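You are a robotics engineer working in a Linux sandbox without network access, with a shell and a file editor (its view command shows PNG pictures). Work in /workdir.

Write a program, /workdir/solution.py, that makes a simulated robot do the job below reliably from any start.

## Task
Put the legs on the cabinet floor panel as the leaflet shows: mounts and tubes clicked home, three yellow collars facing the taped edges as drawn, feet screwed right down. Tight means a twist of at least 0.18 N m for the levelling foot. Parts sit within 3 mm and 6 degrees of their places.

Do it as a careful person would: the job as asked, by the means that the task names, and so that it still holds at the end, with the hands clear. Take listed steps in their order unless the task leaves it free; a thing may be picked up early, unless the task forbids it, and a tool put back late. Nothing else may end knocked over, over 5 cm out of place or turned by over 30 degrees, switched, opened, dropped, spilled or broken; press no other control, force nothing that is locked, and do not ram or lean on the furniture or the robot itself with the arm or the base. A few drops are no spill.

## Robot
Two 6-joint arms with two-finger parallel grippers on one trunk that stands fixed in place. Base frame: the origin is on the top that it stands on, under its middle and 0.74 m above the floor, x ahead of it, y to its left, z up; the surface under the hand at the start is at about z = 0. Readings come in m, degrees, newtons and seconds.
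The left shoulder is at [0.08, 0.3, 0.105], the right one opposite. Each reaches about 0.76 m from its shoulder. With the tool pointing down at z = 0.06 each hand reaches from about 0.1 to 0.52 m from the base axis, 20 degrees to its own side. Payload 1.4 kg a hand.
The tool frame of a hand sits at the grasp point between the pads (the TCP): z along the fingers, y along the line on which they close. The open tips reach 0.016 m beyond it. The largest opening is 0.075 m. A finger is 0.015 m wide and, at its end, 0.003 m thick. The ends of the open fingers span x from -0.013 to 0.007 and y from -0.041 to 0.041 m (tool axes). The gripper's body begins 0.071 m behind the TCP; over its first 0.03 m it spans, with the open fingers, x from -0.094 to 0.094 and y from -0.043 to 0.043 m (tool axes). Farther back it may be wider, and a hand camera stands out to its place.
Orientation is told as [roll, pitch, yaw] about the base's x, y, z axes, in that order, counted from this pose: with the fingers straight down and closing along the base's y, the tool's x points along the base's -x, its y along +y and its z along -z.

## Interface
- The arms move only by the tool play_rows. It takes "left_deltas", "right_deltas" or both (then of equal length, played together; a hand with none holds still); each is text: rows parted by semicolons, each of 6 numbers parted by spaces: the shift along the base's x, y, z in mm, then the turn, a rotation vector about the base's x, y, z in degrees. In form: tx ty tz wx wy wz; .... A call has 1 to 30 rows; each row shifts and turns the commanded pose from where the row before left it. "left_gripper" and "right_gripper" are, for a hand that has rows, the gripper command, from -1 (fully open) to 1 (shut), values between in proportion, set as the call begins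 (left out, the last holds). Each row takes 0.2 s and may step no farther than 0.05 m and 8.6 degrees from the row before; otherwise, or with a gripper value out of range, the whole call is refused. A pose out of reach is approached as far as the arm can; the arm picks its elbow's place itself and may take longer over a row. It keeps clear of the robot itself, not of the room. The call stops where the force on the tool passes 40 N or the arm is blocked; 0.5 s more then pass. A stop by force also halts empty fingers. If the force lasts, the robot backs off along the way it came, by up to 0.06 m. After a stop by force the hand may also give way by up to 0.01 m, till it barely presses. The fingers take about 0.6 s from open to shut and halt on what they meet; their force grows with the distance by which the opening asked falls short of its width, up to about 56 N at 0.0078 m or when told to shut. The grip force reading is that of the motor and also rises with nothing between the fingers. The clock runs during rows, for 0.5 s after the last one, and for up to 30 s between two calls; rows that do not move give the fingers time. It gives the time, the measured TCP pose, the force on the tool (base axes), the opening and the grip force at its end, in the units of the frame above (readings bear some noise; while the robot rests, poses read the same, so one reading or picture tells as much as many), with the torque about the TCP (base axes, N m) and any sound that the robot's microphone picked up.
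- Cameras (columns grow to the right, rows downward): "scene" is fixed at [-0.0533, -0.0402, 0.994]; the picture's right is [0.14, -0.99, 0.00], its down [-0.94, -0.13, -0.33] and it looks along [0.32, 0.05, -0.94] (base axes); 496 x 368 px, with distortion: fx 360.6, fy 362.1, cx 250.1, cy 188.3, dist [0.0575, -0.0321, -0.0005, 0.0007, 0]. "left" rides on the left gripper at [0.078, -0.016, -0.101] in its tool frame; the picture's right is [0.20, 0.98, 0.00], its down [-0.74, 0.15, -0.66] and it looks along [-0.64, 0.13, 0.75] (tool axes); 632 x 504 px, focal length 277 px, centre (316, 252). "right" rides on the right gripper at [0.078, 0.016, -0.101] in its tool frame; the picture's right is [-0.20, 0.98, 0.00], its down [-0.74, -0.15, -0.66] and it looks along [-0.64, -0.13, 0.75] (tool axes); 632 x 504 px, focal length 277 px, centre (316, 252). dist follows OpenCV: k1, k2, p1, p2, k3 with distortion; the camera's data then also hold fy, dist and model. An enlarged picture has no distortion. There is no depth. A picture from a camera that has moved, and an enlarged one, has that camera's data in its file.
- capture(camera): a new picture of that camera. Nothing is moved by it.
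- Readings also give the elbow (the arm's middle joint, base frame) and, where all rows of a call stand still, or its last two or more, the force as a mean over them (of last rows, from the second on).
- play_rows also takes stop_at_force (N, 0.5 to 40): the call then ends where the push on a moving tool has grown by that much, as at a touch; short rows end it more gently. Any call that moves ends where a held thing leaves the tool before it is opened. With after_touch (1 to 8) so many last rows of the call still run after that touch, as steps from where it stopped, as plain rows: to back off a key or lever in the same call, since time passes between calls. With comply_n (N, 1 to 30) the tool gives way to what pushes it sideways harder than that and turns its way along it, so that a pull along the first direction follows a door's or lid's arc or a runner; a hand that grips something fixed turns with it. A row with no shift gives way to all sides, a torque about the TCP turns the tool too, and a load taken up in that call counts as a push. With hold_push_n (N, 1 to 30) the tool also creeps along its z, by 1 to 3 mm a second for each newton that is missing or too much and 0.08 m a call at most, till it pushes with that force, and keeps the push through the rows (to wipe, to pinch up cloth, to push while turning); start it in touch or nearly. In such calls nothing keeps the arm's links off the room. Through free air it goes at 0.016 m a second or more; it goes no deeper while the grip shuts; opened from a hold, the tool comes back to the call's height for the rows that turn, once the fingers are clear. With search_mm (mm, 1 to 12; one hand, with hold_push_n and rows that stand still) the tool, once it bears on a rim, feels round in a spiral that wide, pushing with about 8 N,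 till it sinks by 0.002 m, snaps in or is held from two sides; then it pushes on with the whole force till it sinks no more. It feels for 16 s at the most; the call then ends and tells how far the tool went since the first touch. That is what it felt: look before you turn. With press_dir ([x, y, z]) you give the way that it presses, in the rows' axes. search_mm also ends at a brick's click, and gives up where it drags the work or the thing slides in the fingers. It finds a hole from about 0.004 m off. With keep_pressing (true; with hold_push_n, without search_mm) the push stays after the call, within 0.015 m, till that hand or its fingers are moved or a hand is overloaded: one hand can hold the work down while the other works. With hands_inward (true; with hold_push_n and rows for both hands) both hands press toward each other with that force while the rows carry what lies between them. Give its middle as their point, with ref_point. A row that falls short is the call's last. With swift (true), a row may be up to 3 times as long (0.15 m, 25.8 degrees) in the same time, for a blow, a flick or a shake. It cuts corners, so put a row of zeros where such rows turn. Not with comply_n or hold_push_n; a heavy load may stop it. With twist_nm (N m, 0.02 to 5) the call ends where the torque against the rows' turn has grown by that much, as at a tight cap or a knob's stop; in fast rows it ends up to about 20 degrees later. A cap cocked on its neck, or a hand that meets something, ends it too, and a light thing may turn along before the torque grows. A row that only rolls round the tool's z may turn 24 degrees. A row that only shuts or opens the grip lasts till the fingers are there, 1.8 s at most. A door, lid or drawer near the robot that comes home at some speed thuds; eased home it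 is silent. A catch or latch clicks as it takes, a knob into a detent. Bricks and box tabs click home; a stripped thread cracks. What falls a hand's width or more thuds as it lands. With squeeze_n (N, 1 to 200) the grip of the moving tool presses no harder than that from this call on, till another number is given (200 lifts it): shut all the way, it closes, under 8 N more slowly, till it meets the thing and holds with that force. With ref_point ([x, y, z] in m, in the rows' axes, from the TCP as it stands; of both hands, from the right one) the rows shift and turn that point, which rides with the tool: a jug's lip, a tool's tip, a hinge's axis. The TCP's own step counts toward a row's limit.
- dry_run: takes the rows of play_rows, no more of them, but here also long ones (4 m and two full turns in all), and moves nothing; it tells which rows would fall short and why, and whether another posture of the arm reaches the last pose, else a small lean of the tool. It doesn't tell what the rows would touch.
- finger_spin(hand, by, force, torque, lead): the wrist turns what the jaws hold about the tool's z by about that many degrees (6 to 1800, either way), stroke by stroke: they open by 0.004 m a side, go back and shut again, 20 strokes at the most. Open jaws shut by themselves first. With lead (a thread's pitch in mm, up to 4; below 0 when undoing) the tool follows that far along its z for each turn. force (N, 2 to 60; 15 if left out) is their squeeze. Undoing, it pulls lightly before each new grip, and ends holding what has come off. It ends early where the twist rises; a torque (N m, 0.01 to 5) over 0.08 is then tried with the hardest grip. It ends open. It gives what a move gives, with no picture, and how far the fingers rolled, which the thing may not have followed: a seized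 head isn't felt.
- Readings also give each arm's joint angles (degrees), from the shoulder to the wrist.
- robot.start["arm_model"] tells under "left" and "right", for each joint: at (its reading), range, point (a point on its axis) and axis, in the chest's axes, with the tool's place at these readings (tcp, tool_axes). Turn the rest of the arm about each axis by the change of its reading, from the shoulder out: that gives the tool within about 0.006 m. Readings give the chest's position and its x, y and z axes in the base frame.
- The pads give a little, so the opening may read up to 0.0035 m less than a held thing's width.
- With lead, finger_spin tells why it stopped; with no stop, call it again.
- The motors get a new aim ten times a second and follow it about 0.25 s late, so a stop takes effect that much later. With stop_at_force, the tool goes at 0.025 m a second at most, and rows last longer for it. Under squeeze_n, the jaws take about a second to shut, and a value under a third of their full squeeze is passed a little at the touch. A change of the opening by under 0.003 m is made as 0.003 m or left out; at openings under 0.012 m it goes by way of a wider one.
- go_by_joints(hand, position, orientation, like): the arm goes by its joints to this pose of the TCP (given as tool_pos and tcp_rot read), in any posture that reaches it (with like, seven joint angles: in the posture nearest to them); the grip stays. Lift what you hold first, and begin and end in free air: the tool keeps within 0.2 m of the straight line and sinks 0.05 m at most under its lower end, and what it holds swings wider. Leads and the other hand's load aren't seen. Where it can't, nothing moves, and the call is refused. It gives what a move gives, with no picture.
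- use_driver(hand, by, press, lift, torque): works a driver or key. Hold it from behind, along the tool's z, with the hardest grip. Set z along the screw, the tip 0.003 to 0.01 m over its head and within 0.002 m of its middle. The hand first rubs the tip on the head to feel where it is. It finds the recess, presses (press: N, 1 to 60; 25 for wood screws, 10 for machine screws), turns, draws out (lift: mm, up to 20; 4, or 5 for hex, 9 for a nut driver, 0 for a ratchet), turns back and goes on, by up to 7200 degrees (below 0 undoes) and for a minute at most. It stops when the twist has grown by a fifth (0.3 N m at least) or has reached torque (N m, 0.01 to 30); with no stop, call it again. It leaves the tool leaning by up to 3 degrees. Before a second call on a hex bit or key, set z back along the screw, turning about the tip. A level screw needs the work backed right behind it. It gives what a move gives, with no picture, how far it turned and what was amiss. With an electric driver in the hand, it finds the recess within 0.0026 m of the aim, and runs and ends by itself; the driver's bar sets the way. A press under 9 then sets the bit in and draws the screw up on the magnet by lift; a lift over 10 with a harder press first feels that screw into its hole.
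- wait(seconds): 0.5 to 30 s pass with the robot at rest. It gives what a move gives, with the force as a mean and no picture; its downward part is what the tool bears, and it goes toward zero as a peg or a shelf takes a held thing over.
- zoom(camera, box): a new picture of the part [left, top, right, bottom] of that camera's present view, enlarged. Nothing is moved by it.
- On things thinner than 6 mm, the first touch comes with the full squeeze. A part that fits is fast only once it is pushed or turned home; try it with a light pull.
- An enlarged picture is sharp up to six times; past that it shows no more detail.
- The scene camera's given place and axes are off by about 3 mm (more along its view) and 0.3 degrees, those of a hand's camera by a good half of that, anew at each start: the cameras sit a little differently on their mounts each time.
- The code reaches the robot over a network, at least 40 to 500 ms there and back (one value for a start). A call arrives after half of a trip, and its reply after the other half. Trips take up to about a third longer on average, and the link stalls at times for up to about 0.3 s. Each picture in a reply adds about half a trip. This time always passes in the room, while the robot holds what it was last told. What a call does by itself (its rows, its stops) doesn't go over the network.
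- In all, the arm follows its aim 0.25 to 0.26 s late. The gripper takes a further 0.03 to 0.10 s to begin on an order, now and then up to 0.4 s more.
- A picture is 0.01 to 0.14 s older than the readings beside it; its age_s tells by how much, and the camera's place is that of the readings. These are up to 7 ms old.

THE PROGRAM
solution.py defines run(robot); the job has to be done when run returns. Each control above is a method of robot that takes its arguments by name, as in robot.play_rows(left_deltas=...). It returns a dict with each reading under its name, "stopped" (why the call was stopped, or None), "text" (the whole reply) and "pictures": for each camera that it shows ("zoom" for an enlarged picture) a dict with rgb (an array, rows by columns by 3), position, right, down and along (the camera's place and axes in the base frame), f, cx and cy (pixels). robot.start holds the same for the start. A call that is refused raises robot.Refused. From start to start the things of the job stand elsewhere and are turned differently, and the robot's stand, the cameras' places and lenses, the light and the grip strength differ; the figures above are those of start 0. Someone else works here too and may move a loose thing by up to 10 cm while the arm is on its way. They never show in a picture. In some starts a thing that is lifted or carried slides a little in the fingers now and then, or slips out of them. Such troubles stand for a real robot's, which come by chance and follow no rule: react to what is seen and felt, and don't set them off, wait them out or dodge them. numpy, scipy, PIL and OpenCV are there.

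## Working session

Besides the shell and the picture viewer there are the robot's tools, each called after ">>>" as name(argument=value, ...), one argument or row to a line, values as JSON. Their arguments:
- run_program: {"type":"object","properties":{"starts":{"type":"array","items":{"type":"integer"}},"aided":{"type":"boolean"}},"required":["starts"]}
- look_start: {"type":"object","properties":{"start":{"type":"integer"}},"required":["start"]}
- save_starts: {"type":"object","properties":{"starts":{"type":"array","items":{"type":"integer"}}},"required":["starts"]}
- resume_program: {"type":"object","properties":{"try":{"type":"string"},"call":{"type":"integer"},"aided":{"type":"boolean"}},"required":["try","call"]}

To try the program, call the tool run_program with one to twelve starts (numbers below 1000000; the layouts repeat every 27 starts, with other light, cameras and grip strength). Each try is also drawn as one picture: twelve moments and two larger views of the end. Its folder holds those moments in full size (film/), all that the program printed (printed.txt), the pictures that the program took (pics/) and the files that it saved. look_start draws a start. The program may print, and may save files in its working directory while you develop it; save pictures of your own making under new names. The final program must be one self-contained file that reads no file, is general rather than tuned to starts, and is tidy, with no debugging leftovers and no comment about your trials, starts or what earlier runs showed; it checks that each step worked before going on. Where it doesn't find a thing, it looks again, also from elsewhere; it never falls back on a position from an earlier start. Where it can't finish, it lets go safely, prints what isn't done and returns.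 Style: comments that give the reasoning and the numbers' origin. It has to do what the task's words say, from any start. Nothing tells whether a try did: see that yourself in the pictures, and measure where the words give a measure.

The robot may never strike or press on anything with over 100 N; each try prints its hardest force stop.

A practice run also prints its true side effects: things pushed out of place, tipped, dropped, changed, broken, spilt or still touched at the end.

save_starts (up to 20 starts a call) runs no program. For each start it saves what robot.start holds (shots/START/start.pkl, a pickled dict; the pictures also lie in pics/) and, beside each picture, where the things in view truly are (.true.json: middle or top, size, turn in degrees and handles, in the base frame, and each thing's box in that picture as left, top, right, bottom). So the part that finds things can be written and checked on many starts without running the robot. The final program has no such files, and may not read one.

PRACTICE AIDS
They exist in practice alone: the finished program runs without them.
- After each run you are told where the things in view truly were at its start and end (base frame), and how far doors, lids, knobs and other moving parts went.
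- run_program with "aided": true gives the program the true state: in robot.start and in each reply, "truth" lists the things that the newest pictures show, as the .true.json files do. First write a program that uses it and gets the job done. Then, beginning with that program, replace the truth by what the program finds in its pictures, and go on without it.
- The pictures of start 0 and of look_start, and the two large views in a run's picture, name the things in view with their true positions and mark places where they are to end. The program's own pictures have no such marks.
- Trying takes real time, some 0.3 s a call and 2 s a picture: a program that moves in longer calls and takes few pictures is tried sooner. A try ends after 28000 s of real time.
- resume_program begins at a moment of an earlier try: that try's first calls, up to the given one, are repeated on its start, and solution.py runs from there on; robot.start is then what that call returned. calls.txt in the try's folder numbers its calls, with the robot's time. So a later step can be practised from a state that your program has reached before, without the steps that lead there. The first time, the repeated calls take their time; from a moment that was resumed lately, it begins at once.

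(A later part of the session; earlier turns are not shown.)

```bash
cd /workdir; sed -n 330,641p dev/i_job.py; cat dev/x_dev.py
```

```text
    def sight_fitted(self, arm, kind, leg):
        """Measure a fitted part's height and turn. Returns the motion that takes things from their
        places on the bench to where this hand sees them, and how much of the part's outline agreed."""
        bench = self.bench
        panel, view = self.sight_panel(arm, leg)
        part = Part(kind, panel * bench.fitted[leg][kind])
        others = solids_of(Part(name, panel * pose) for other, parts in enumerate(bench.fitted) for name, pose in parts.items()
                           if name == "foot" != kind or (COLOURS[name] == COLOURS[kind] and (name, other) != (kind, leg)))
        if kind == "collar":
            others.append((panel * bench.fitted[leg]["tube"])(TUBE_NECK))
        fits = []
        for turn in (0, 35, -35, 70, -70, 105, -105, 140, -140, 180) if kind == "collar" else (0,):
            start = part.pose * flat_pose(0, 0, 0, turn)
            freedom = freedom_about(start, start, (0.5, 0.5, 3), (0.6, 0.6, 7))
            fits.append(fit_outline([view], part.pieces(), start, freedom, others, (2, 5), 0.0002))
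            if fits[0][1] > 0.7:
                break
        pose, share, length = max(fits, key=lambda fit: fit[1])
        log('   fitted', kind, leg, round(share, 2), round(length, 2), 1000 * ((panel.inv() * pose).p - (bench.panel.inv() * bench.seat(kind, leg)).p), round((panel.inv() * pose).yaw, 1))
        save('fitted', view, fits=[(SHAPES[kind], pose)])
        if share > 0.55:
            bench.fitted[leg][kind] = panel.inv() * pose
        return panel * bench.panel.inv(), share

    def reach_round(self, kind, leg, swings=(0,)):
        """Bring open fingers down round a fitted part; returns the arm, the grasp and the swing."""
        arm, grasp, swing = self.stance_at(kind, leg, swings)
        if kind == "tube":    # above a collar
            grasp = grasp.raised(0.01)
        self.last_leg = leg
        self.aligned.discard(leg)
        self.travel(arm, (self.bench.upright(kind, leg) * grasp).raised(0.028), HANDLING[kind].opening)
        seen, share = self.sight_fitted(arm, kind, leg)
        if share < 0.2:
            raise Trouble(f"a fitted {kind} isn't in its place")
        target = seen * self.bench.upright(kind, leg) * grasp
        arm.settle(target.raised(0.024), 0.0015)
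        arm.line(target, 0.008)
        return arm, grasp, swing

    def take_hold(self, arm, kind, leg, grasp, squeeze=200):
        """Shut the fingers on a fitted part without pushing it sideways; returns a point on its axis.

        The picture is taken in the very posture of the grip, where the arm's errors cancel best."""
        pose = self.sight_fitted(arm, kind, leg)[0] * self.bench.upright(kind, leg) * grasp
        for _ in range(6):
            if abs((pose.p - arm.pose.p) @ pose.R[:, 1]) < 0.0005 and arm.miss(pose) < 0.0025:
                break
            arm.settle(pose, 0.0005, 1)
        log('   aimed', _, 1000 * (arm.pose.p - pose.p) @ pose.R)
        arm.grip(0, squeeze)
        log('   hold', 1000 * (arm.pose.p - pose.p) @ pose.R, arm.gap, arm.force)
        if abs(arm.gap - HANDLING[kind].width) > 0.004:
            raise Trouble(f"the fingers missed a fitted {kind}")
        return pose.p

    def grip_foot(self, arm, leg, grasp, turn):
        """Turn the open fingers round a foot by some degrees from a grasp, grip it there and steady the leg."""
        grasp = flat_pose(0, 0, 0, turn) * grasp
        start = self.bench.upright("foot", leg) * grasp
        arm.orbit(arm.pose.p, wrap(start.yaw - arm.pose.yaw), arm.pose.p[2] - start.p[2])
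        # With 22 N the pads slid down at a twist of 0.85 N m.
        axis = self.take_hold(arm, "foot", leg, grasp, 35)
        arm.bear(axis, STEADYING)
        return axis

    def turn_foot(self, arm, leg, axis, degrees, **options):
        """Screw a gripped foot in (or out, below 0); False if twist_nm ended it."""
        bench, yaw = self.bench, arm.pose.yaw
        free = arm.orbit(axis, -degrees, PITCH * degrees / 360, **options)
        turned = wrap(yaw - arm.pose.yaw - degrees) + degrees
        self.turned[leg] = max(self.turned[leg] + turned, 0.0)
        height = bench.height("foot", leg)
        bench.fitted[leg]["foot"] = bench.fitted[leg]["foot"].raised(np.clip(height - PITCH * turned / 360, 0, THREAD) - height)
        log('      turn', round(turned, 1), round(self.turned[leg]), free, arm.force, arm.torque, 1000 * (arm.pose.p - axis), self.link.clicks)
        return free

    def release_foot(self, arm):
        """Open as the push is taken off: sooner the hand would drop, later the leg would stand unsteadied."""
        arm.bear(arm.pose.p, 0.0, HANDLING["foot"].opening)

    def stroke(self, arm, leg, axis, room):
        """Turn a gripped foot by up to room degrees; True once it is tight.

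        A stop by twist takes the steadying push off with a jerk, so the turns are counted and the
        last of them made in small steps. The stop only guards against a wrong count."""
        start, left = self.turned[leg], FREE_TURN - self.turned[leg]
        if not -55 < left <= 0 and not self.turn_foot(arm, leg, axis, min(left + 5, room) if left > 0 else room, twist_nm=0.24):
            room, start, self.turned[leg] = room - (self.turned[leg] - start), FREE_TURN + 5, FREE_TURN + 5
            arm.bear(axis, STEADYING)
        # The wrist adds 0.17 N m for each degree that the foot doesn't follow. Binding takes 0.3 N m.
        for _ in range(50):
            if not -55 < FREE_TURN - self.turned[leg] <= 0 or self.turned[leg] - start > room + 3:
                break
            self.turn_foot(arm, leg, axis, 1.3)
            if arm.torque[2] > 0.42:
                return True
        return False

    def screw(self, leg):
        """Screw a foot down by strokes round its axis, and tighten it."""
        arm, grasp, swing = self.reach_round("foot", leg, SWINGS)
        for _ in range(900 // swing):    # five turns
            tight = self.stroke(arm, leg, self.grip_foot(arm, leg, grasp, swing), 2 * swing)
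            self.release_foot(arm)
            if self.link.clicks < self.clicks_due():
                return
            if tight:
                self.sight_fitted(arm, "foot", leg)
                if self.bench.height("foot", leg) < 0.0025:
                    self.tight.add(leg)
                    return
                break
        self.unscrew(leg)
        raise Trouble("a foot didn't go right down")

    def unscrew(self, leg):
        """Screw a foot out and stand it on the table."""
        bench = self.bench
        arm, grasp, swing = self.reach_round("foot", leg, SWINGS)
        self.tight.discard(leg)
        if self.turned[leg] < 30:    # it won't turn back from the very start of its thread
            self.turn_foot(arm, leg, self.grip_foot(arm, leg, grasp, swing), 2 * swing, twist_nm=0.24)
            self.release_foot(arm)
        # Half a turn more than it went in makes sure that the thread is free.
        for _ in range(int((self.turned[leg] + 180) / (2 * swing)) + 1):
            self.turn_foot(arm, leg, self.grip_foot(arm, leg, grasp, -swing), -2 * swing, twist_nm=0.9)
            self.release_foot(arm)
        # Drawn out while it turns, it doesn't drag the leg along.
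        axis = self.grip_foot(arm, leg, grasp, -swing)
        foot = Part("foot", arm.pose * (flat_pose(0, 0, 0, -swing) * grasp).inv())
        arm.bear(axis, 0.0)
        arm.hold = arm.pose.inv() * foot.pose
        arm.orbit(axis, 2 * swing, -0.024)
        arm.part, foot.pose = foot, arm.pose * arm.hold
        del bench.fitted[leg]["foot"]
        bench.loose.append(foot)
        self.put_back(arm)

    def press_leg(self, leg):
        """Press a leg home again. Through a foot the catch doesn't take, so that comes off first."""
        fitted = self.bench.fitted[leg]
        if "foot" in fitted:
            self.unscrew(leg)
        kind = "tube" if "tube" in fitted else "mount"
        arm, grasp, _ = self.reach_round(kind, leg)
        arm.press(self.take_hold(arm, kind, leg, grasp), lambda: self.link.clicks >= self.clicks_due())
        arm.grip(HANDLING[kind].opening)
        for name in fitted:
            fitted[name] = fitted[name].raised(-self.bench.height(name, leg))

    def secure(self):
        """Press legs until as many catches have been heard to take as there are."""
        for leg in sorted(range(4), key=lambda leg: (leg != self.last_leg, "foot" in self.bench.fitted[leg])):
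            if self.link.clicks < self.clicks_due() and self.bench.fitted[leg]:
                self.press_leg(leg)
        if self.link.clicks < self.clicks_due():
            self.doubts.add("a mount or tube wasn't heard to click home")
        self.link.clicks = self.clicks_due()

    def collar_error(self, leg):
        """Look at a collar from up to three sides; the degrees by which it is turned from its place."""
        bench, errors = self.bench, []
        seat = bench.seat("collar", leg)
        arm = min(self.arms, key=lambda arm: norm(seat.p - arm.kin.base))
        self.take_turn(arm)
        for turn in (-40, 0, 40):
            azimuth = arm.azimuth(seat.p) + turn * arm.outward
            self.travel(arm, tool_pose(seat.p * [1, 1, 0] + about_z(azimuth) @ [-0.03, 0, 0.18], azimuth, 20), FULL_GAP)
            if self.sight_fitted(arm, "collar", leg)[1] > 0.55:
                errors.append(wrap(bench.fitted[leg]["collar"].yaw - COLLAR_YAWS[leg]))
                if abs(errors[0]) < 2:
                    break
        if not errors:
            raise Trouble("a fitted collar can't be made out")
        return np.median(errors)

    def align(self, leg):
        """See that a collar is down and faces its edge, and set it right if it doesn't.

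        Of the 6 degrees allowed, 2 go to the measurement; less still before the foot is in the way."""
        bench, error = self.bench, self.collar_error(leg)
        log('   collar', leg, round(error, 1), round(1000 * bench.height("collar", leg), 1))
        if abs(error) < (4.5 if "foot" in bench.fitted[leg] else 3) and bench.height("collar", leg) < 0.0028:
            self.aligned.add(leg)
            return
        if "foot" in bench.fitted[leg]:
            self.unscrew(leg)
        bench.fitted[leg]["collar"] = flat_pose(*bench.fitted[leg]["collar"].p, COLLAR_YAWS[leg] + error)
        arm, grasp, _ = self.reach_round("collar", leg)
        axis = self.take_hold(arm, "collar", leg, grasp, 20)
        arm.press(axis, lambda: arm.force[2] > 5)
        error = (error + wrap(bench.fitted[leg]["collar"].yaw - COLLAR_YAWS[leg])) / 2
        arm.orbit(axis, -np.clip(error, -30, 30))
        arm.grip(HANDLING["collar"].opening)
        bench.fitted[leg]["collar"] = (bench.panel.inv() * bench.seat("collar", leg)
                                       * flat_pose(0, 0, 0, error - np.clip(error, -30, 30)))

    # The job

    def carry(self, kind):
        """Fit a part of a kind, or else bring one to where it can be fitted from."""
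        for _ in range(MOST_PLANS):
            move = self.bench.next_move(self.arms, kind)
            if move is None or (self.gets_to(move.arm, move.part.pose * move.grasp, HOVER)
                                and self.gets_to(move.arm, move.goal * move.grasp, HANDLING[kind].entry + 0.012)):
                break
        if move is None:
            raise Trouble(f"there is no {kind} within reach")
        log('MOVE', kind, move.leg, move.arm.side, round(move.cost, 1), 1000 * move.part.pose.p, 'lean', round(np.degrees(np.arccos(-move.grasp.R[2, 2]))), 't', move.arm.reply['time'], 'plans', _)
        self.pick(move.arm, move.part, move.grasp)
        if move.leg is None:
            self.set_down(move.arm, move.goal)
        else:
            self.fit(move.arm, move.leg, move.goal)

    def wanting(self):
        """What is still to be done, in the leaflet's order: (what is wrong, the remedy, its arguments)."""
        bench = self.bench
        jobs = [("a catch is open", self.secure, ())] if self.link.clicks < self.clicks_due() else []
        for kind in HANDLING:
            if kind == "foot":
                jobs += [("a foot isn't tight", self.screw, (leg,)) for leg in range(4)
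                         if "foot" in bench.fitted[leg] and leg not in self.tight]
                jobs += [("a collar isn't checked", self.align, (leg,)) for leg in COLLAR_YAWS
                         if "collar" in bench.fitted[leg] and leg not in self.aligned]
            jobs += [(f"a {kind} isn't fitted", self.carry, (kind,)) for _ in bench.open_legs(kind)]
        return jobs

    def put_back(self, arm):
        """Stand the held part wherever that is easiest."""
        part, bench = arm.part, self.bench
        points, posts = hand_points(arm, HANDLING[part.kind].opening), bench.posts(part)
        poses = [flat_pose(*place, yaw) for place in bench.resting_places(part) if place[2] < 0.02 for yaw in range(0, 360, 15)]
        costs = [bench.stance_cost(arm, pose * arm.hold.inv(), 0.025, points, posts) for pose in poses]
        self.set_down(arm, poses[int(np.argmin(costs))])

    def free_hands(self):
        for arm in self.arms:
            arm.bear(arm.pose.p, 0.0)
            if arm.part and arm.gap < HANDLING[arm.part.kind].width - 0.012:
                arm.part = None
            if not arm.part:
                arm.grip(arm.opening)
            self.park(arm)

    def recover(self):
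        """Free the hands and look the table over again."""
        self.free_hands()
        self.find_panel_again()
        for arm in self.arms:
            if arm.part:
                self.put_back(arm)
        self.survey()

    def prepare(self):
        """Find the panel, learn the arms' errors from it, and find the parts."""
        for arm in self.arms:
            if arm.pose.p[2] < 0.15:    # the hands start low among the parts
                arm.line(tool_pose(arm.pose.p + [-0.03, 0, 0.06], 0, 15))
            arm.kin.errors = arm.kin.ERROR_MEAN.copy()
            arm.note(arm.reply)
            self.park(arm)
        self.find_panel()
        views, panel = [], self.bench.panel
        for arm in self.arms:
            views += self.calibrate(arm)
            self.park(arm)
        self.find_panel_again()
        if norm(self.bench.panel.p - panel.p) > 0.004:
            raise Trouble("the panel was moved")
        self.bench.panel = panel
        self.survey(views)
        self.prepared = True

    def work(self):
        """Take the next wanting step until none is left; after a trouble, look again first."""
        shaken, troubles = False, 0
        for _ in range(MOST_STEPS):
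            checkpoint(self)
            try:
                if not self.prepared:
                    self.prepare()
                elif shaken:
                    self.recover()
                shaken = False
                if not self.wanting():
                    return
                _, remedy, arguments = self.wanting()[0]
                remedy(*arguments)
            except Trouble as trouble:
                print(f"Looking again: {trouble}.")
                log('TROUBLE', trouble)
                shaken, troubles = True, troubles + 1
                if troubles > MOST_TROUBLES:
                    return

    def finish(self):
        """Put down what is held, take the hands clear and tell how the job stands."""
        for arm in self.arms:
            steps = [lambda: arm.part and self.put_back(arm)] * 2 + [lambda: arm.part and arm.sink(0.25)]
            for step in steps + [lambda: self.let_go(arm) if arm.part else arm.grip(arm.opening), lambda: self.park(arm)]:
                with contextlib.suppress(Trouble):
                    step()
        faults = sorted(self.doubts | {fault for fault, _, _ in self.wanting()})
        print(f"Not done: {'; '.join(faults)}." if faults else "Done: four legs are clicked home, with their collars and tight feet.")


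def run(robot):
    job = Job(robot)
    job.work()
    job.finish()


import pickle,time,traceback,copy
LOG=open('log.txt','w')
np.set_printoptions(precision=2,suppress=True,linewidth=250)
def log(*a): print(*[round(float(x),4) if isinstance(x,np.floating) else x for x in a],file=LOG,flush=True)
SAVED=[]; CALLS=[0]; POINTS=[]; RESUME=None
def save(name,view,fits=(),**k):
    name=f'{CALLS[0]}{name}'
    if view is None: SAVED.append(dict(name=name,**k)); return
    SAVED.append(dict(name=name,jpg=cv2.imencode('.png',view.rgb)[1],hid=cv2.imencode('.png',view.hidden)[1],f=view.f,cx=view.centre[0],cy=view.centre[1],p=view.pose.p,R=view.pose.R,gp=view.given.p,gR=view.given.R,fits=[(s,P.p,P.R) for s,P in fits],**k))
def save_all(name,views):
    for i,v in enumerate(views): save(f'{name}{i}',v)
def plain(x):
    if isinstance(x,(Pose,Part,Bench,Kinematics,Arm,View,Job,Link)): return ('@',type(x).__name__,{k:plain(v) for k,v in vars(x).items() if k not in('robot','link','failed_grasps','reply','shades','masks')})
    if isinstance(x,list): return [plain(v) for v in x]
    if isinstance(x,tuple): return tuple(plain(v) for v in x)
    if isinstance(x,dict): return {k:plain(v) for k,v in x.items()}
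    return copy.copy(x)
def unplain(x):
    if isinstance(x,tuple) and len(x)==3 and isinstance(x[0],str) and x[0]=='@':
        o=object.__new__(globals()[x[1]]); vars(o).update({k:unplain(v) for k,v in x[2].items()}); return o
    if isinstance(x,list): return [unplain(v) for v in x]
    if isinstance(x,tuple): return tuple(unplain(v) for v in x)
    if isinstance(x,dict): return {k:unplain(v) for k,v in x.items()}
    return x
def checkpoint(job):
    log('@',CALLS[0],'cpu',round(time.process_time()),'real',round(time.time()-T0)); s=plain(job); s[2]['whole_scene'][2]['rgb']=None
    for a in s[2]['arms']: a[2]['lens'][2]['rgb']=None; a[2]['lens'][2]['hidden']=None
    s[2]['bench'][2]['clutter']=s[2]['bench'][2]['clutter'].astype(np.float16)
    POINTS.append((CALLS[0],s,job.link.clicks)); pickle.dump(POINTS,open('points.pkl','wb'))
class Counting:
    def __init__(s,r): s.r=r; s.start=r.start; s.Refused=r.Refused
    def __getattr__(s,n):
        def f(**k):
            r=getattr(s.r,n)(**k); CALLS[0]+=1
            for key in r:
                if key=='stopped' and r[key] or not(key.startswith(('left_','right_','chest')) or key in('taken','stopped','text','time','stops so far','pictures','truth','arm_model') or 'joints allow' in key or 'times; it' in key or 'stopped in row' in key or 'in reach' in key): log('   !',CALLS[0],key[:150],':',str(r[key])[:200])
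            return r
        return f
T0=time.time(); plain_run=run
def run(robot):
    robot=Counting(robot)
    try:
        if RESUME is None: return plain_run(robot)
        n,s,clicks=[p for p in pickle.load(open(f'/workdir/runs/{RESUME[0]}/points.pkl','rb')) if p[0]==RESUME[1]][-1]
        job=unplain(s); job.link=Link(robot); job.link.clicks=clicks; vars(job.bench).setdefault('setbacks',[]); [vars(job).setdefault(*kv) for kv in dict(prepared=True,aligned=set(),doubts=set(),turned=[0.]*4,last_leg=0).items()]; CALLS[0]=n
        for a in job.arms: a.link=job.link; vars(a.kin).setdefault('jaws',Pose()); a.wound=0.; vars(a).setdefault('opening',.075); a.note(robot.wait(seconds=.5))
        resumed(job)
    except Exception: log(traceback.format_exc())
    finally: pickle.dump(SAVED,open('views.pkl','wb')); log('end',CALLS[0],'cpu',round(time.process_time()),'real',round(time.time()-T0))
def resumed(job): job.work(); job.finish()
```

```bash
cd /workdir; cat dev/f_arm.py dev/e_parts.py
```

```text
STILL = np.zeros(6)
FULL_GAP = 0.075
# Joint stiffness (N m a radian), measured by pressing the shut fingers on the panel.
STIFFNESS = np.array([80.0, 80.0, 80.0, 10.0, 10.0, 10.0])
# The corners of the open gripper that come nearest to the arm's own stand, in the tool's frame.
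BODY_EDGE = np.array([[x, y, -0.07] for x in (-0.09, -0.06, -0.03, 0.01) for y in (-0.068, 0.068)])


def row_of(twist):
    return " ".join(f"{value:.3f}" for value in np.r_[1000 * twist[:3], np.degrees(twist[3:])])


class Trouble(Exception):
    """A step didn't go as planned."""


class Link:
    """Passes calls on to the robot and counts the catches that are heard to take and to let go."""

    def __init__(self, robot):
        self.robot, self.clicks = robot, 0

    def call(self, control, **arguments):
        try:
            reply = getattr(self.robot, control)(**arguments)
        except self.robot.Refused as refusal:
            raise Trouble(f"{control} was refused: {refusal}") from refusal
        heard = re.findall(r"[a-z]+", str(reply.get("heard", "")))
        self.clicks += heard.count("snap") - heard.count("pop")
        return reply

    def enlarged(self, camera, whole, points, least):
        """An enlarged picture round these points; whole is a plain view with the camera's present pose."""
        pixels = whole.project(points)
        low, high = np.clip(pixels.min(0), 0, whole.size), np.clip(pixels.max(0), 0, whole.size)
        half = whole.size / 2 * np.clip(1.1 * ((high - low) / whole.size).max(), least, 1.0)
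        middle = np.clip((low + high) / 2, half, whole.size - half)
        box = [int(round(edge)) for edge in np.r_[middle - half, middle + half]]
        return self.call("zoom", camera=camera, box=box)["pictures"]["zoom"]


class Arm:
    """One arm. Its pose is the true one as far as known: the reading with the learnt errors."""

    def __init__(self, link, side, start):
        self.link, self.side = link, side
        self.outward = 1 if side == "left" else -1
        self.kin = Kinematics(start["arm_model"][side], np.array(start["chest position"]))
        self.q = np.radians(start[side + "_joint angles"])[JOINTS]
        self.direction = np.zeros(6)      # the side of its backlash that each joint lies on
        self.part = self.hold = None      # the part in the fingers, and its pose in the tool's frame
        self.wound = 0.0                  # the force (N) with which it is commanded to bear down
        self.opening = FULL_GAP           # the gap at which the fingers last stood open
        self.note(start)
        self.lens = View(start["pictures"][side])
        self.lens_place = self.read.inv() * self.lens.given

    def note(self, reply):
        self.reply = reply
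        q = np.radians(reply[self.side + "_joint angles"])[JOINTS]
        self.direction = np.clip(self.direction + (q - self.q) / np.radians(0.15), -1, 1)
        self.q = q
        turn = Rotation.from_euler("xyz", reply[self.side + "_tcp_rot"], degrees=True).as_matrix()
        self.read = Pose(reply[self.side + "_tool_pos"], turn @ TOOL_DOWN)
        self.fix = self.kin.correction(q, self.direction)
        self.pose = self.fix * self.read * self.kin.jaws
        self.force = np.array(reply[self.side + "_contact_force"])
        self.torque = np.array(reply[self.side + "_ft_torque"])
        self.gap = reply[self.side + "_finger_gap"]
        if self.part:
            self.part.pose = self.pose * self.hold

    def posture(self):
        q = self.kin.inverse(self.read)
        return self.q if q is None else q

    def play(self, twists, gap=None, **options):
        """Play twists (m, radians) as rows, cut to the allowed length; False if twist_nm ended them."""
        rows = []
        for twist in twists:
            pieces = int(max(norm(twist[:3]) / 0.045, norm(twist[3:]) / 0.14)) + 1
            rows += [row_of(twist / pieces)] * pieces
        if gap is not None:
            options[self.side + "_gripper"] = float(np.clip(1 - 2 * gap / FULL_GAP, -1, 1))
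            self.opening = gap or self.opening
        for first in range(0, len(rows), 30):
            self.note(self.link.call("play_rows", **{self.side + "_deltas": ";".join(rows[first:first + 30])}, **options))
            stopped = self.reply.get("stopped")
            if stopped:    # the robot then takes the measured pose as the commanded one
                self.wound = 0.0
            if stopped and "twist_nm" in options and "torque" in stopped:
                return False
            if stopped:
                raise Trouble(stopped)
        return True

    def grip(self, gap, squeeze=200):
        self.play([STILL], gap, squeeze_n=squeeze)

    def twists_through(self, postures):
        poses = [self.kin.forward(q)[0] for q in postures]
        return [a.twist_to(b) for a, b in zip(poses, poses[1:])]

    def follow(self, postures, gap=None):
        """Go through joint postures. Rows are relative, so the arm's present sag is carried along."""
        if postures:
            self.play(self.twists_through([self.posture()] + postures) + [STILL], gap)

    def would_reach(self, pose, rise):
        """Whether the robot, which keeps clear of itself, would come down on a pose from rise (m) above it."""
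        stops = [self.posture(), self.within_reach(pose.raised(rise + 0.06)), self.kin.solve(pose.raised(rise)), self.kin.solve(pose)]
        if any(q is None for q in stops):
            return False
        path = stops[:1] + [q for a, b, count in zip(stops, stops[1:], (12, 3, 2)) for q in np.linspace(a, b, count + 1)[1:]]
        reply = self.link.call("dry_run", **{self.side + "_deltas": ";".join(map(row_of, self.twists_through(path)))})
        short = re.search(r"fall short: row ([\d, ]+)", reply["text"])
        return not short or max(map(int, re.findall(r"\d+", short[1]))) < 15

    def line(self, pose, step=0.012):
        """Go straight to a pose that is near."""
        end = self.kin.solve(pose)
        if self.kin.margin(end) < -1:
            raise Trouble("a pose is out of reach")
        # The reading's error changes along the way, but over a short line it changes evenly.
        whole = self.read.twist_to(self.kin.correction(end, self.direction).inv() * pose * self.kin.jaws.inv())
        count = int(max(norm(whole[:3]) / step, norm(whole[3:]) / 0.08)) + 1
        self.play([whole / count] * count + [STILL])

    def miss(self, pose):
        """How far (m) the tool is from a pose; a turn counts as at 0.1 m from the TCP."""
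        twist = self.pose.twist_to(pose)
        return max(norm(twist[:3]), 0.1 * norm(twist[3:]))

    def settle(self, pose, tolerance=0.001, tries=4):
        """Friction leaves each move about 1 mm off, so correct until it happens to be close."""
        for _ in range(tries):
            if self.miss(pose) < tolerance:
                break
            self.line(pose)
            if norm(self.force) > 12:    # more than the joints' friction
                break
        if self.miss(pose) > tolerance + 0.004:
            raise Trouble(f"the {self.side} hand is held up {1000 * self.miss(pose):.0f} mm short")

    def shift(self, height):
        rows = int(abs(height) / 0.004) + 1
        self.play([np.r_[height / rows * UP, 0, 0, 0]] * rows + [STILL])

    def sink(self, most, lowest=0.0):
        """Go down until the tool bears on something or is at the lowest height; returns the length commanded.

        The first step is the longest, since friction swallows some 5 mm of it."""
        done, step = 0.0, 0.009
        while done < most + 0.01 and self.pose.p[2] > lowest:
            before = self.pose.p[2]
            self.shift(-step)
            done += step
            if self.force[2] > 4.5 or (done > 0.01 and step > 0.004 > 0.0015 > before - self.pose.p[2] and self.force[2] > 2):
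                break
            step = 0.0025 if lowest else 0.005
        return done

    def bearing(self, q, point, force):
        """What to command so that, at posture q, the tool bears straight down at a point.

        Soft joints would tip the tool and let it skid, so each joint is commanded past its
        place by just what the force will bend it back."""
        lever = point - self.kin.true_pose(q).p
        return q + force * self.kin.jacobian(q).T @ np.r_[-UP, np.cross(lever, -UP)] / STIFFNESS

    def bear(self, point, force, gap=None):
        """Change the force with which the tool bears down at a point."""
        q, forces = self.posture(), np.linspace(self.wound, force, int(abs(force - self.wound) / 7) + 3)
        self.wound = force
        self.play(self.twists_through([self.bearing(q, point, each) for each in forces]) + [STILL], gap)

    def strength(self, q, point, wanted):
        """How much of a wanted force (N) the arm can bear down with at posture q.

        The robot counts an arm as blocked once its command lies 0.15 m from where it is."""
        for force in range(wanted, 0, -4):
            aim = self.bearing(q, point, force)
            if self.kin.margin(aim) > 0 and norm(self.kin.forward(aim)[0].p - point) < 0.15 and self.own_clearance(aim) > 0:
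                return force
        return 0

    def press(self, point, done):
        """Press at a point, ever harder, until done(), nearly at the 40 N stop, or as hard as the arm can."""
        with contextlib.suppress(Trouble):
            while not done() and self.force[2] < 35 and self.wound < 55:
                self.bear(point, self.wound + np.clip((37 - self.force[2]) / 3, 1.5, 8))
                log('      press', round(self.wound), self.force, round(1000 * self.pose.p[2], 1), self.link.clicks)
                if "out of reach" in self.reply["text"]:
                    break
        # It stays bearing a little: a pull would undo the catch.
        self.bear(point, np.clip(self.wound - self.force[2] + 4, 0, self.wound))
        self.wound = 0.0

    def orbit(self, point, degrees, drop=0.0, **options):
        """Turn the tool about the upright through a point, bearing down as before; False if twist_nm ended it."""
        shares = np.linspace(0, 1, int(abs(degrees) / 7) + 2)
        postures = [self.kin.solve(self.pose.turned_about(point, about_z(degrees * share)).raised(-drop * share))
                    for share in shares]
        if min(map(self.kin.margin, postures)) < -1:
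            raise Trouble("a turn is out of reach")
        return self.play(self.twists_through([self.bearing(q, point, self.wound) for q in postures]) + [STILL], **options)

    def azimuth(self, point):
        return heading(np.asarray(point) - self.kin.base)

    def own_clearance(self, q):
        """How far (m) a posture is from those at which the robot stops short of its own body.

        Dry runs show two limits: the camera near the upper arm, the gripper near the arm's stand."""
        tool, _, at = self.kin.forward(q)
        upper, lens = (at[2] - at[1]) / norm(at[2] - at[1]), tool(self.lens_place.p) - at[1]
        body = tool(BODY_EDGE) - self.kin.base
        return min(norm(lens - upper * max(lens @ upper, 0)), np.hypot(body[:, 0], body[:, 1]).min()) - 0.064

    def within_reach(self, pose, margin=4.0):
        """The posture for a pose, with as little extra lean away from the shoulder as it takes."""
        across = about_z(self.azimuth(pose.p))[:, 1]
        for extra in range(0, 61, 3):
            leaning = pose.turned_about(pose.p, rot(-across * np.radians(extra)))
            if self.kin.margin(self.kin.inverse(leaning)) > margin - 6:
                q = self.kin.solve(leaning)
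                if self.kin.margin(q) > margin:
                    return q
        return None

    def between(self, start, end):
        """Postures from start to end, evenly by the joints, in steps of 5 degrees or 25 mm."""
        if end is None:
            raise Trouble("a pose is out of reach")
        distance = norm(self.kin.forward(start)[0].p - self.kin.forward(end)[0].p)
        count = int(max(np.degrees(np.abs(end - start).max()) / 5, distance / 0.025)) + 1
        return [start + (end - start) * (i + 1) / count for i in range(count)]

    def look(self, points=None):
        """A picture from the hand's camera, enlarged round the points if any are given."""
        # The pose that comes with a picture strays by up to 1 mm from the hand's reading. The
        # reading is used instead, so that what is seen is measured exactly from the fingers.
        given = self.read * self.lens_place
        self.lens.pose = self.fix * given * self.kin.camera_seat()
        view = View(self.link.call("capture", camera=self.side)["pictures"][self.side] if points is None
                    else self.link.enlarged(self.side, self.lens, points, 0.4))
        view.given, view.pose = given, self.lens.pose
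        view.hidden = cover(view, self.hand(), 3)
        return view

    def hand(self):
        return [self.pose(solid) for solid in hand_solids(self.gap + 0.001)]

    def links(self):
        """Rough solids round the whole arm, which is 0.1 m thick at most, to mask it in pictures."""
        at = self.fix(self.kin.forward(self.q)[2])
        joints = [self.kin.base * [1, 1, 0], at[1], at[2], at[3], at[4], self.pose([-0.04, 0, -0.11]),
                  self.pose(self.lens_place.p)]
        ball = lathe((30, -50), (55, -20), (55, 20), (30, 50))[::4]
        # The forearm is cranked: it begins 0.06 m beside the elbow's axis.
        balls = [joint + ball * (1.8 if i == 2 else 1.0) for i, joint in enumerate(joints)]
        return [np.vstack(pair) for pair in zip(balls, balls[1:])] + self.hand()


# Each part's origin is on its axis, in the face that it stands on; sizes in mm, measured in
# close pictures. A collar's plate looks along its -x.
def rounded_square(half, radius):
    inner = half - radius
    return np.vstack([circle(radius, inner * np.sign(np.cos(np.radians(a + 45))),
                             inner * np.sign(np.sin(np.radians(a + 45))), a, a + 90, 6) for a in (0, 90, 180, 270)])


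SHAPES = {
    "mount": [np.vstack([prism(rounded_square(29, 7), 9.4, 12.5), prism(rounded_square(28.5, 7), 9, 13)]),
              lathe((22.5, 13), (22.5, 34.4), (21.9, 35))]
    + [lathe((2.8, 0), (3.8, 1.5), (3.8, 9), x=1000 * x, y=1000 * y) for x, y, _ in PEG_PLACES],
    "tube": [lathe((17, 0), (18, 1), (18, 103.4), (17.4, 104)), lathe((20.5, 57), (21, 57.5), (21, 61.5), (20.5, 62))],
    "collar": [prism(np.vstack([circle(22.3, 0, 0, a, a + 23.7, 4), circle(18.6, 0, 0, a, a + 23.7, 2)]), 0, 14.7)
               for a in 37.8 + 23.7 * np.arange(12)]
    + [prism(rectangle(-31.1, -27.5, -20, 20), 0, 24), prism(rectangle(-27.5, -21.3, -4, 4), 0, 14.7)],
    "foot": [lathe((25.7, 27), (26.7, 28), (26.7, 38.8), (25.7, 41)), lathe((11.3, 0), (13, 2), (13, 27))],
}
TUBE_NECK = lathe((17.5, 77), (17.5, 104))    # what stands out of a collar and hides its far side
HEIGHTS = {"mount": 0.035, "tube": 0.104, "collar": 0.024, "foot": 0.041}
COLOURS = {"mount": "black", "tube": "black", "collar": "yellow", "foot": "black"}
PANEL_SHAPE = prism(rectangle(-133, 133, -132, 132), -18, 0)
PANEL_FACE = np.linspace(PANEL_SHAPE[4:], np.roll(PANEL_SHAPE[4:], 1, 0), 12, endpoint=False).reshape(-1, 3)


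def hand_solids(gap):
    """Fingers and body in the tool's frame, measured from the other hand's camera."""
    # Cuts through a finger at z: its span in x and its thickness (mm).
    cuts = [(16, -6, 6, 3), (-30, -42, 9, 12), (-56, -90, 10, 30), (-72, -90, 10, 30)]
    solids = [prism(rectangle(-92, 10, -43, 43), -101, -71)]
    for side in (1, -1):
        rings = [prism(rectangle(x0, x1, side * 500 * gap, side * (500 * gap + thick)), z, z)[:4] for z, x0, x1, thick in cuts]
        solids += [np.vstack(pair) for pair in zip(rings, rings[1:])]
    return solids
```

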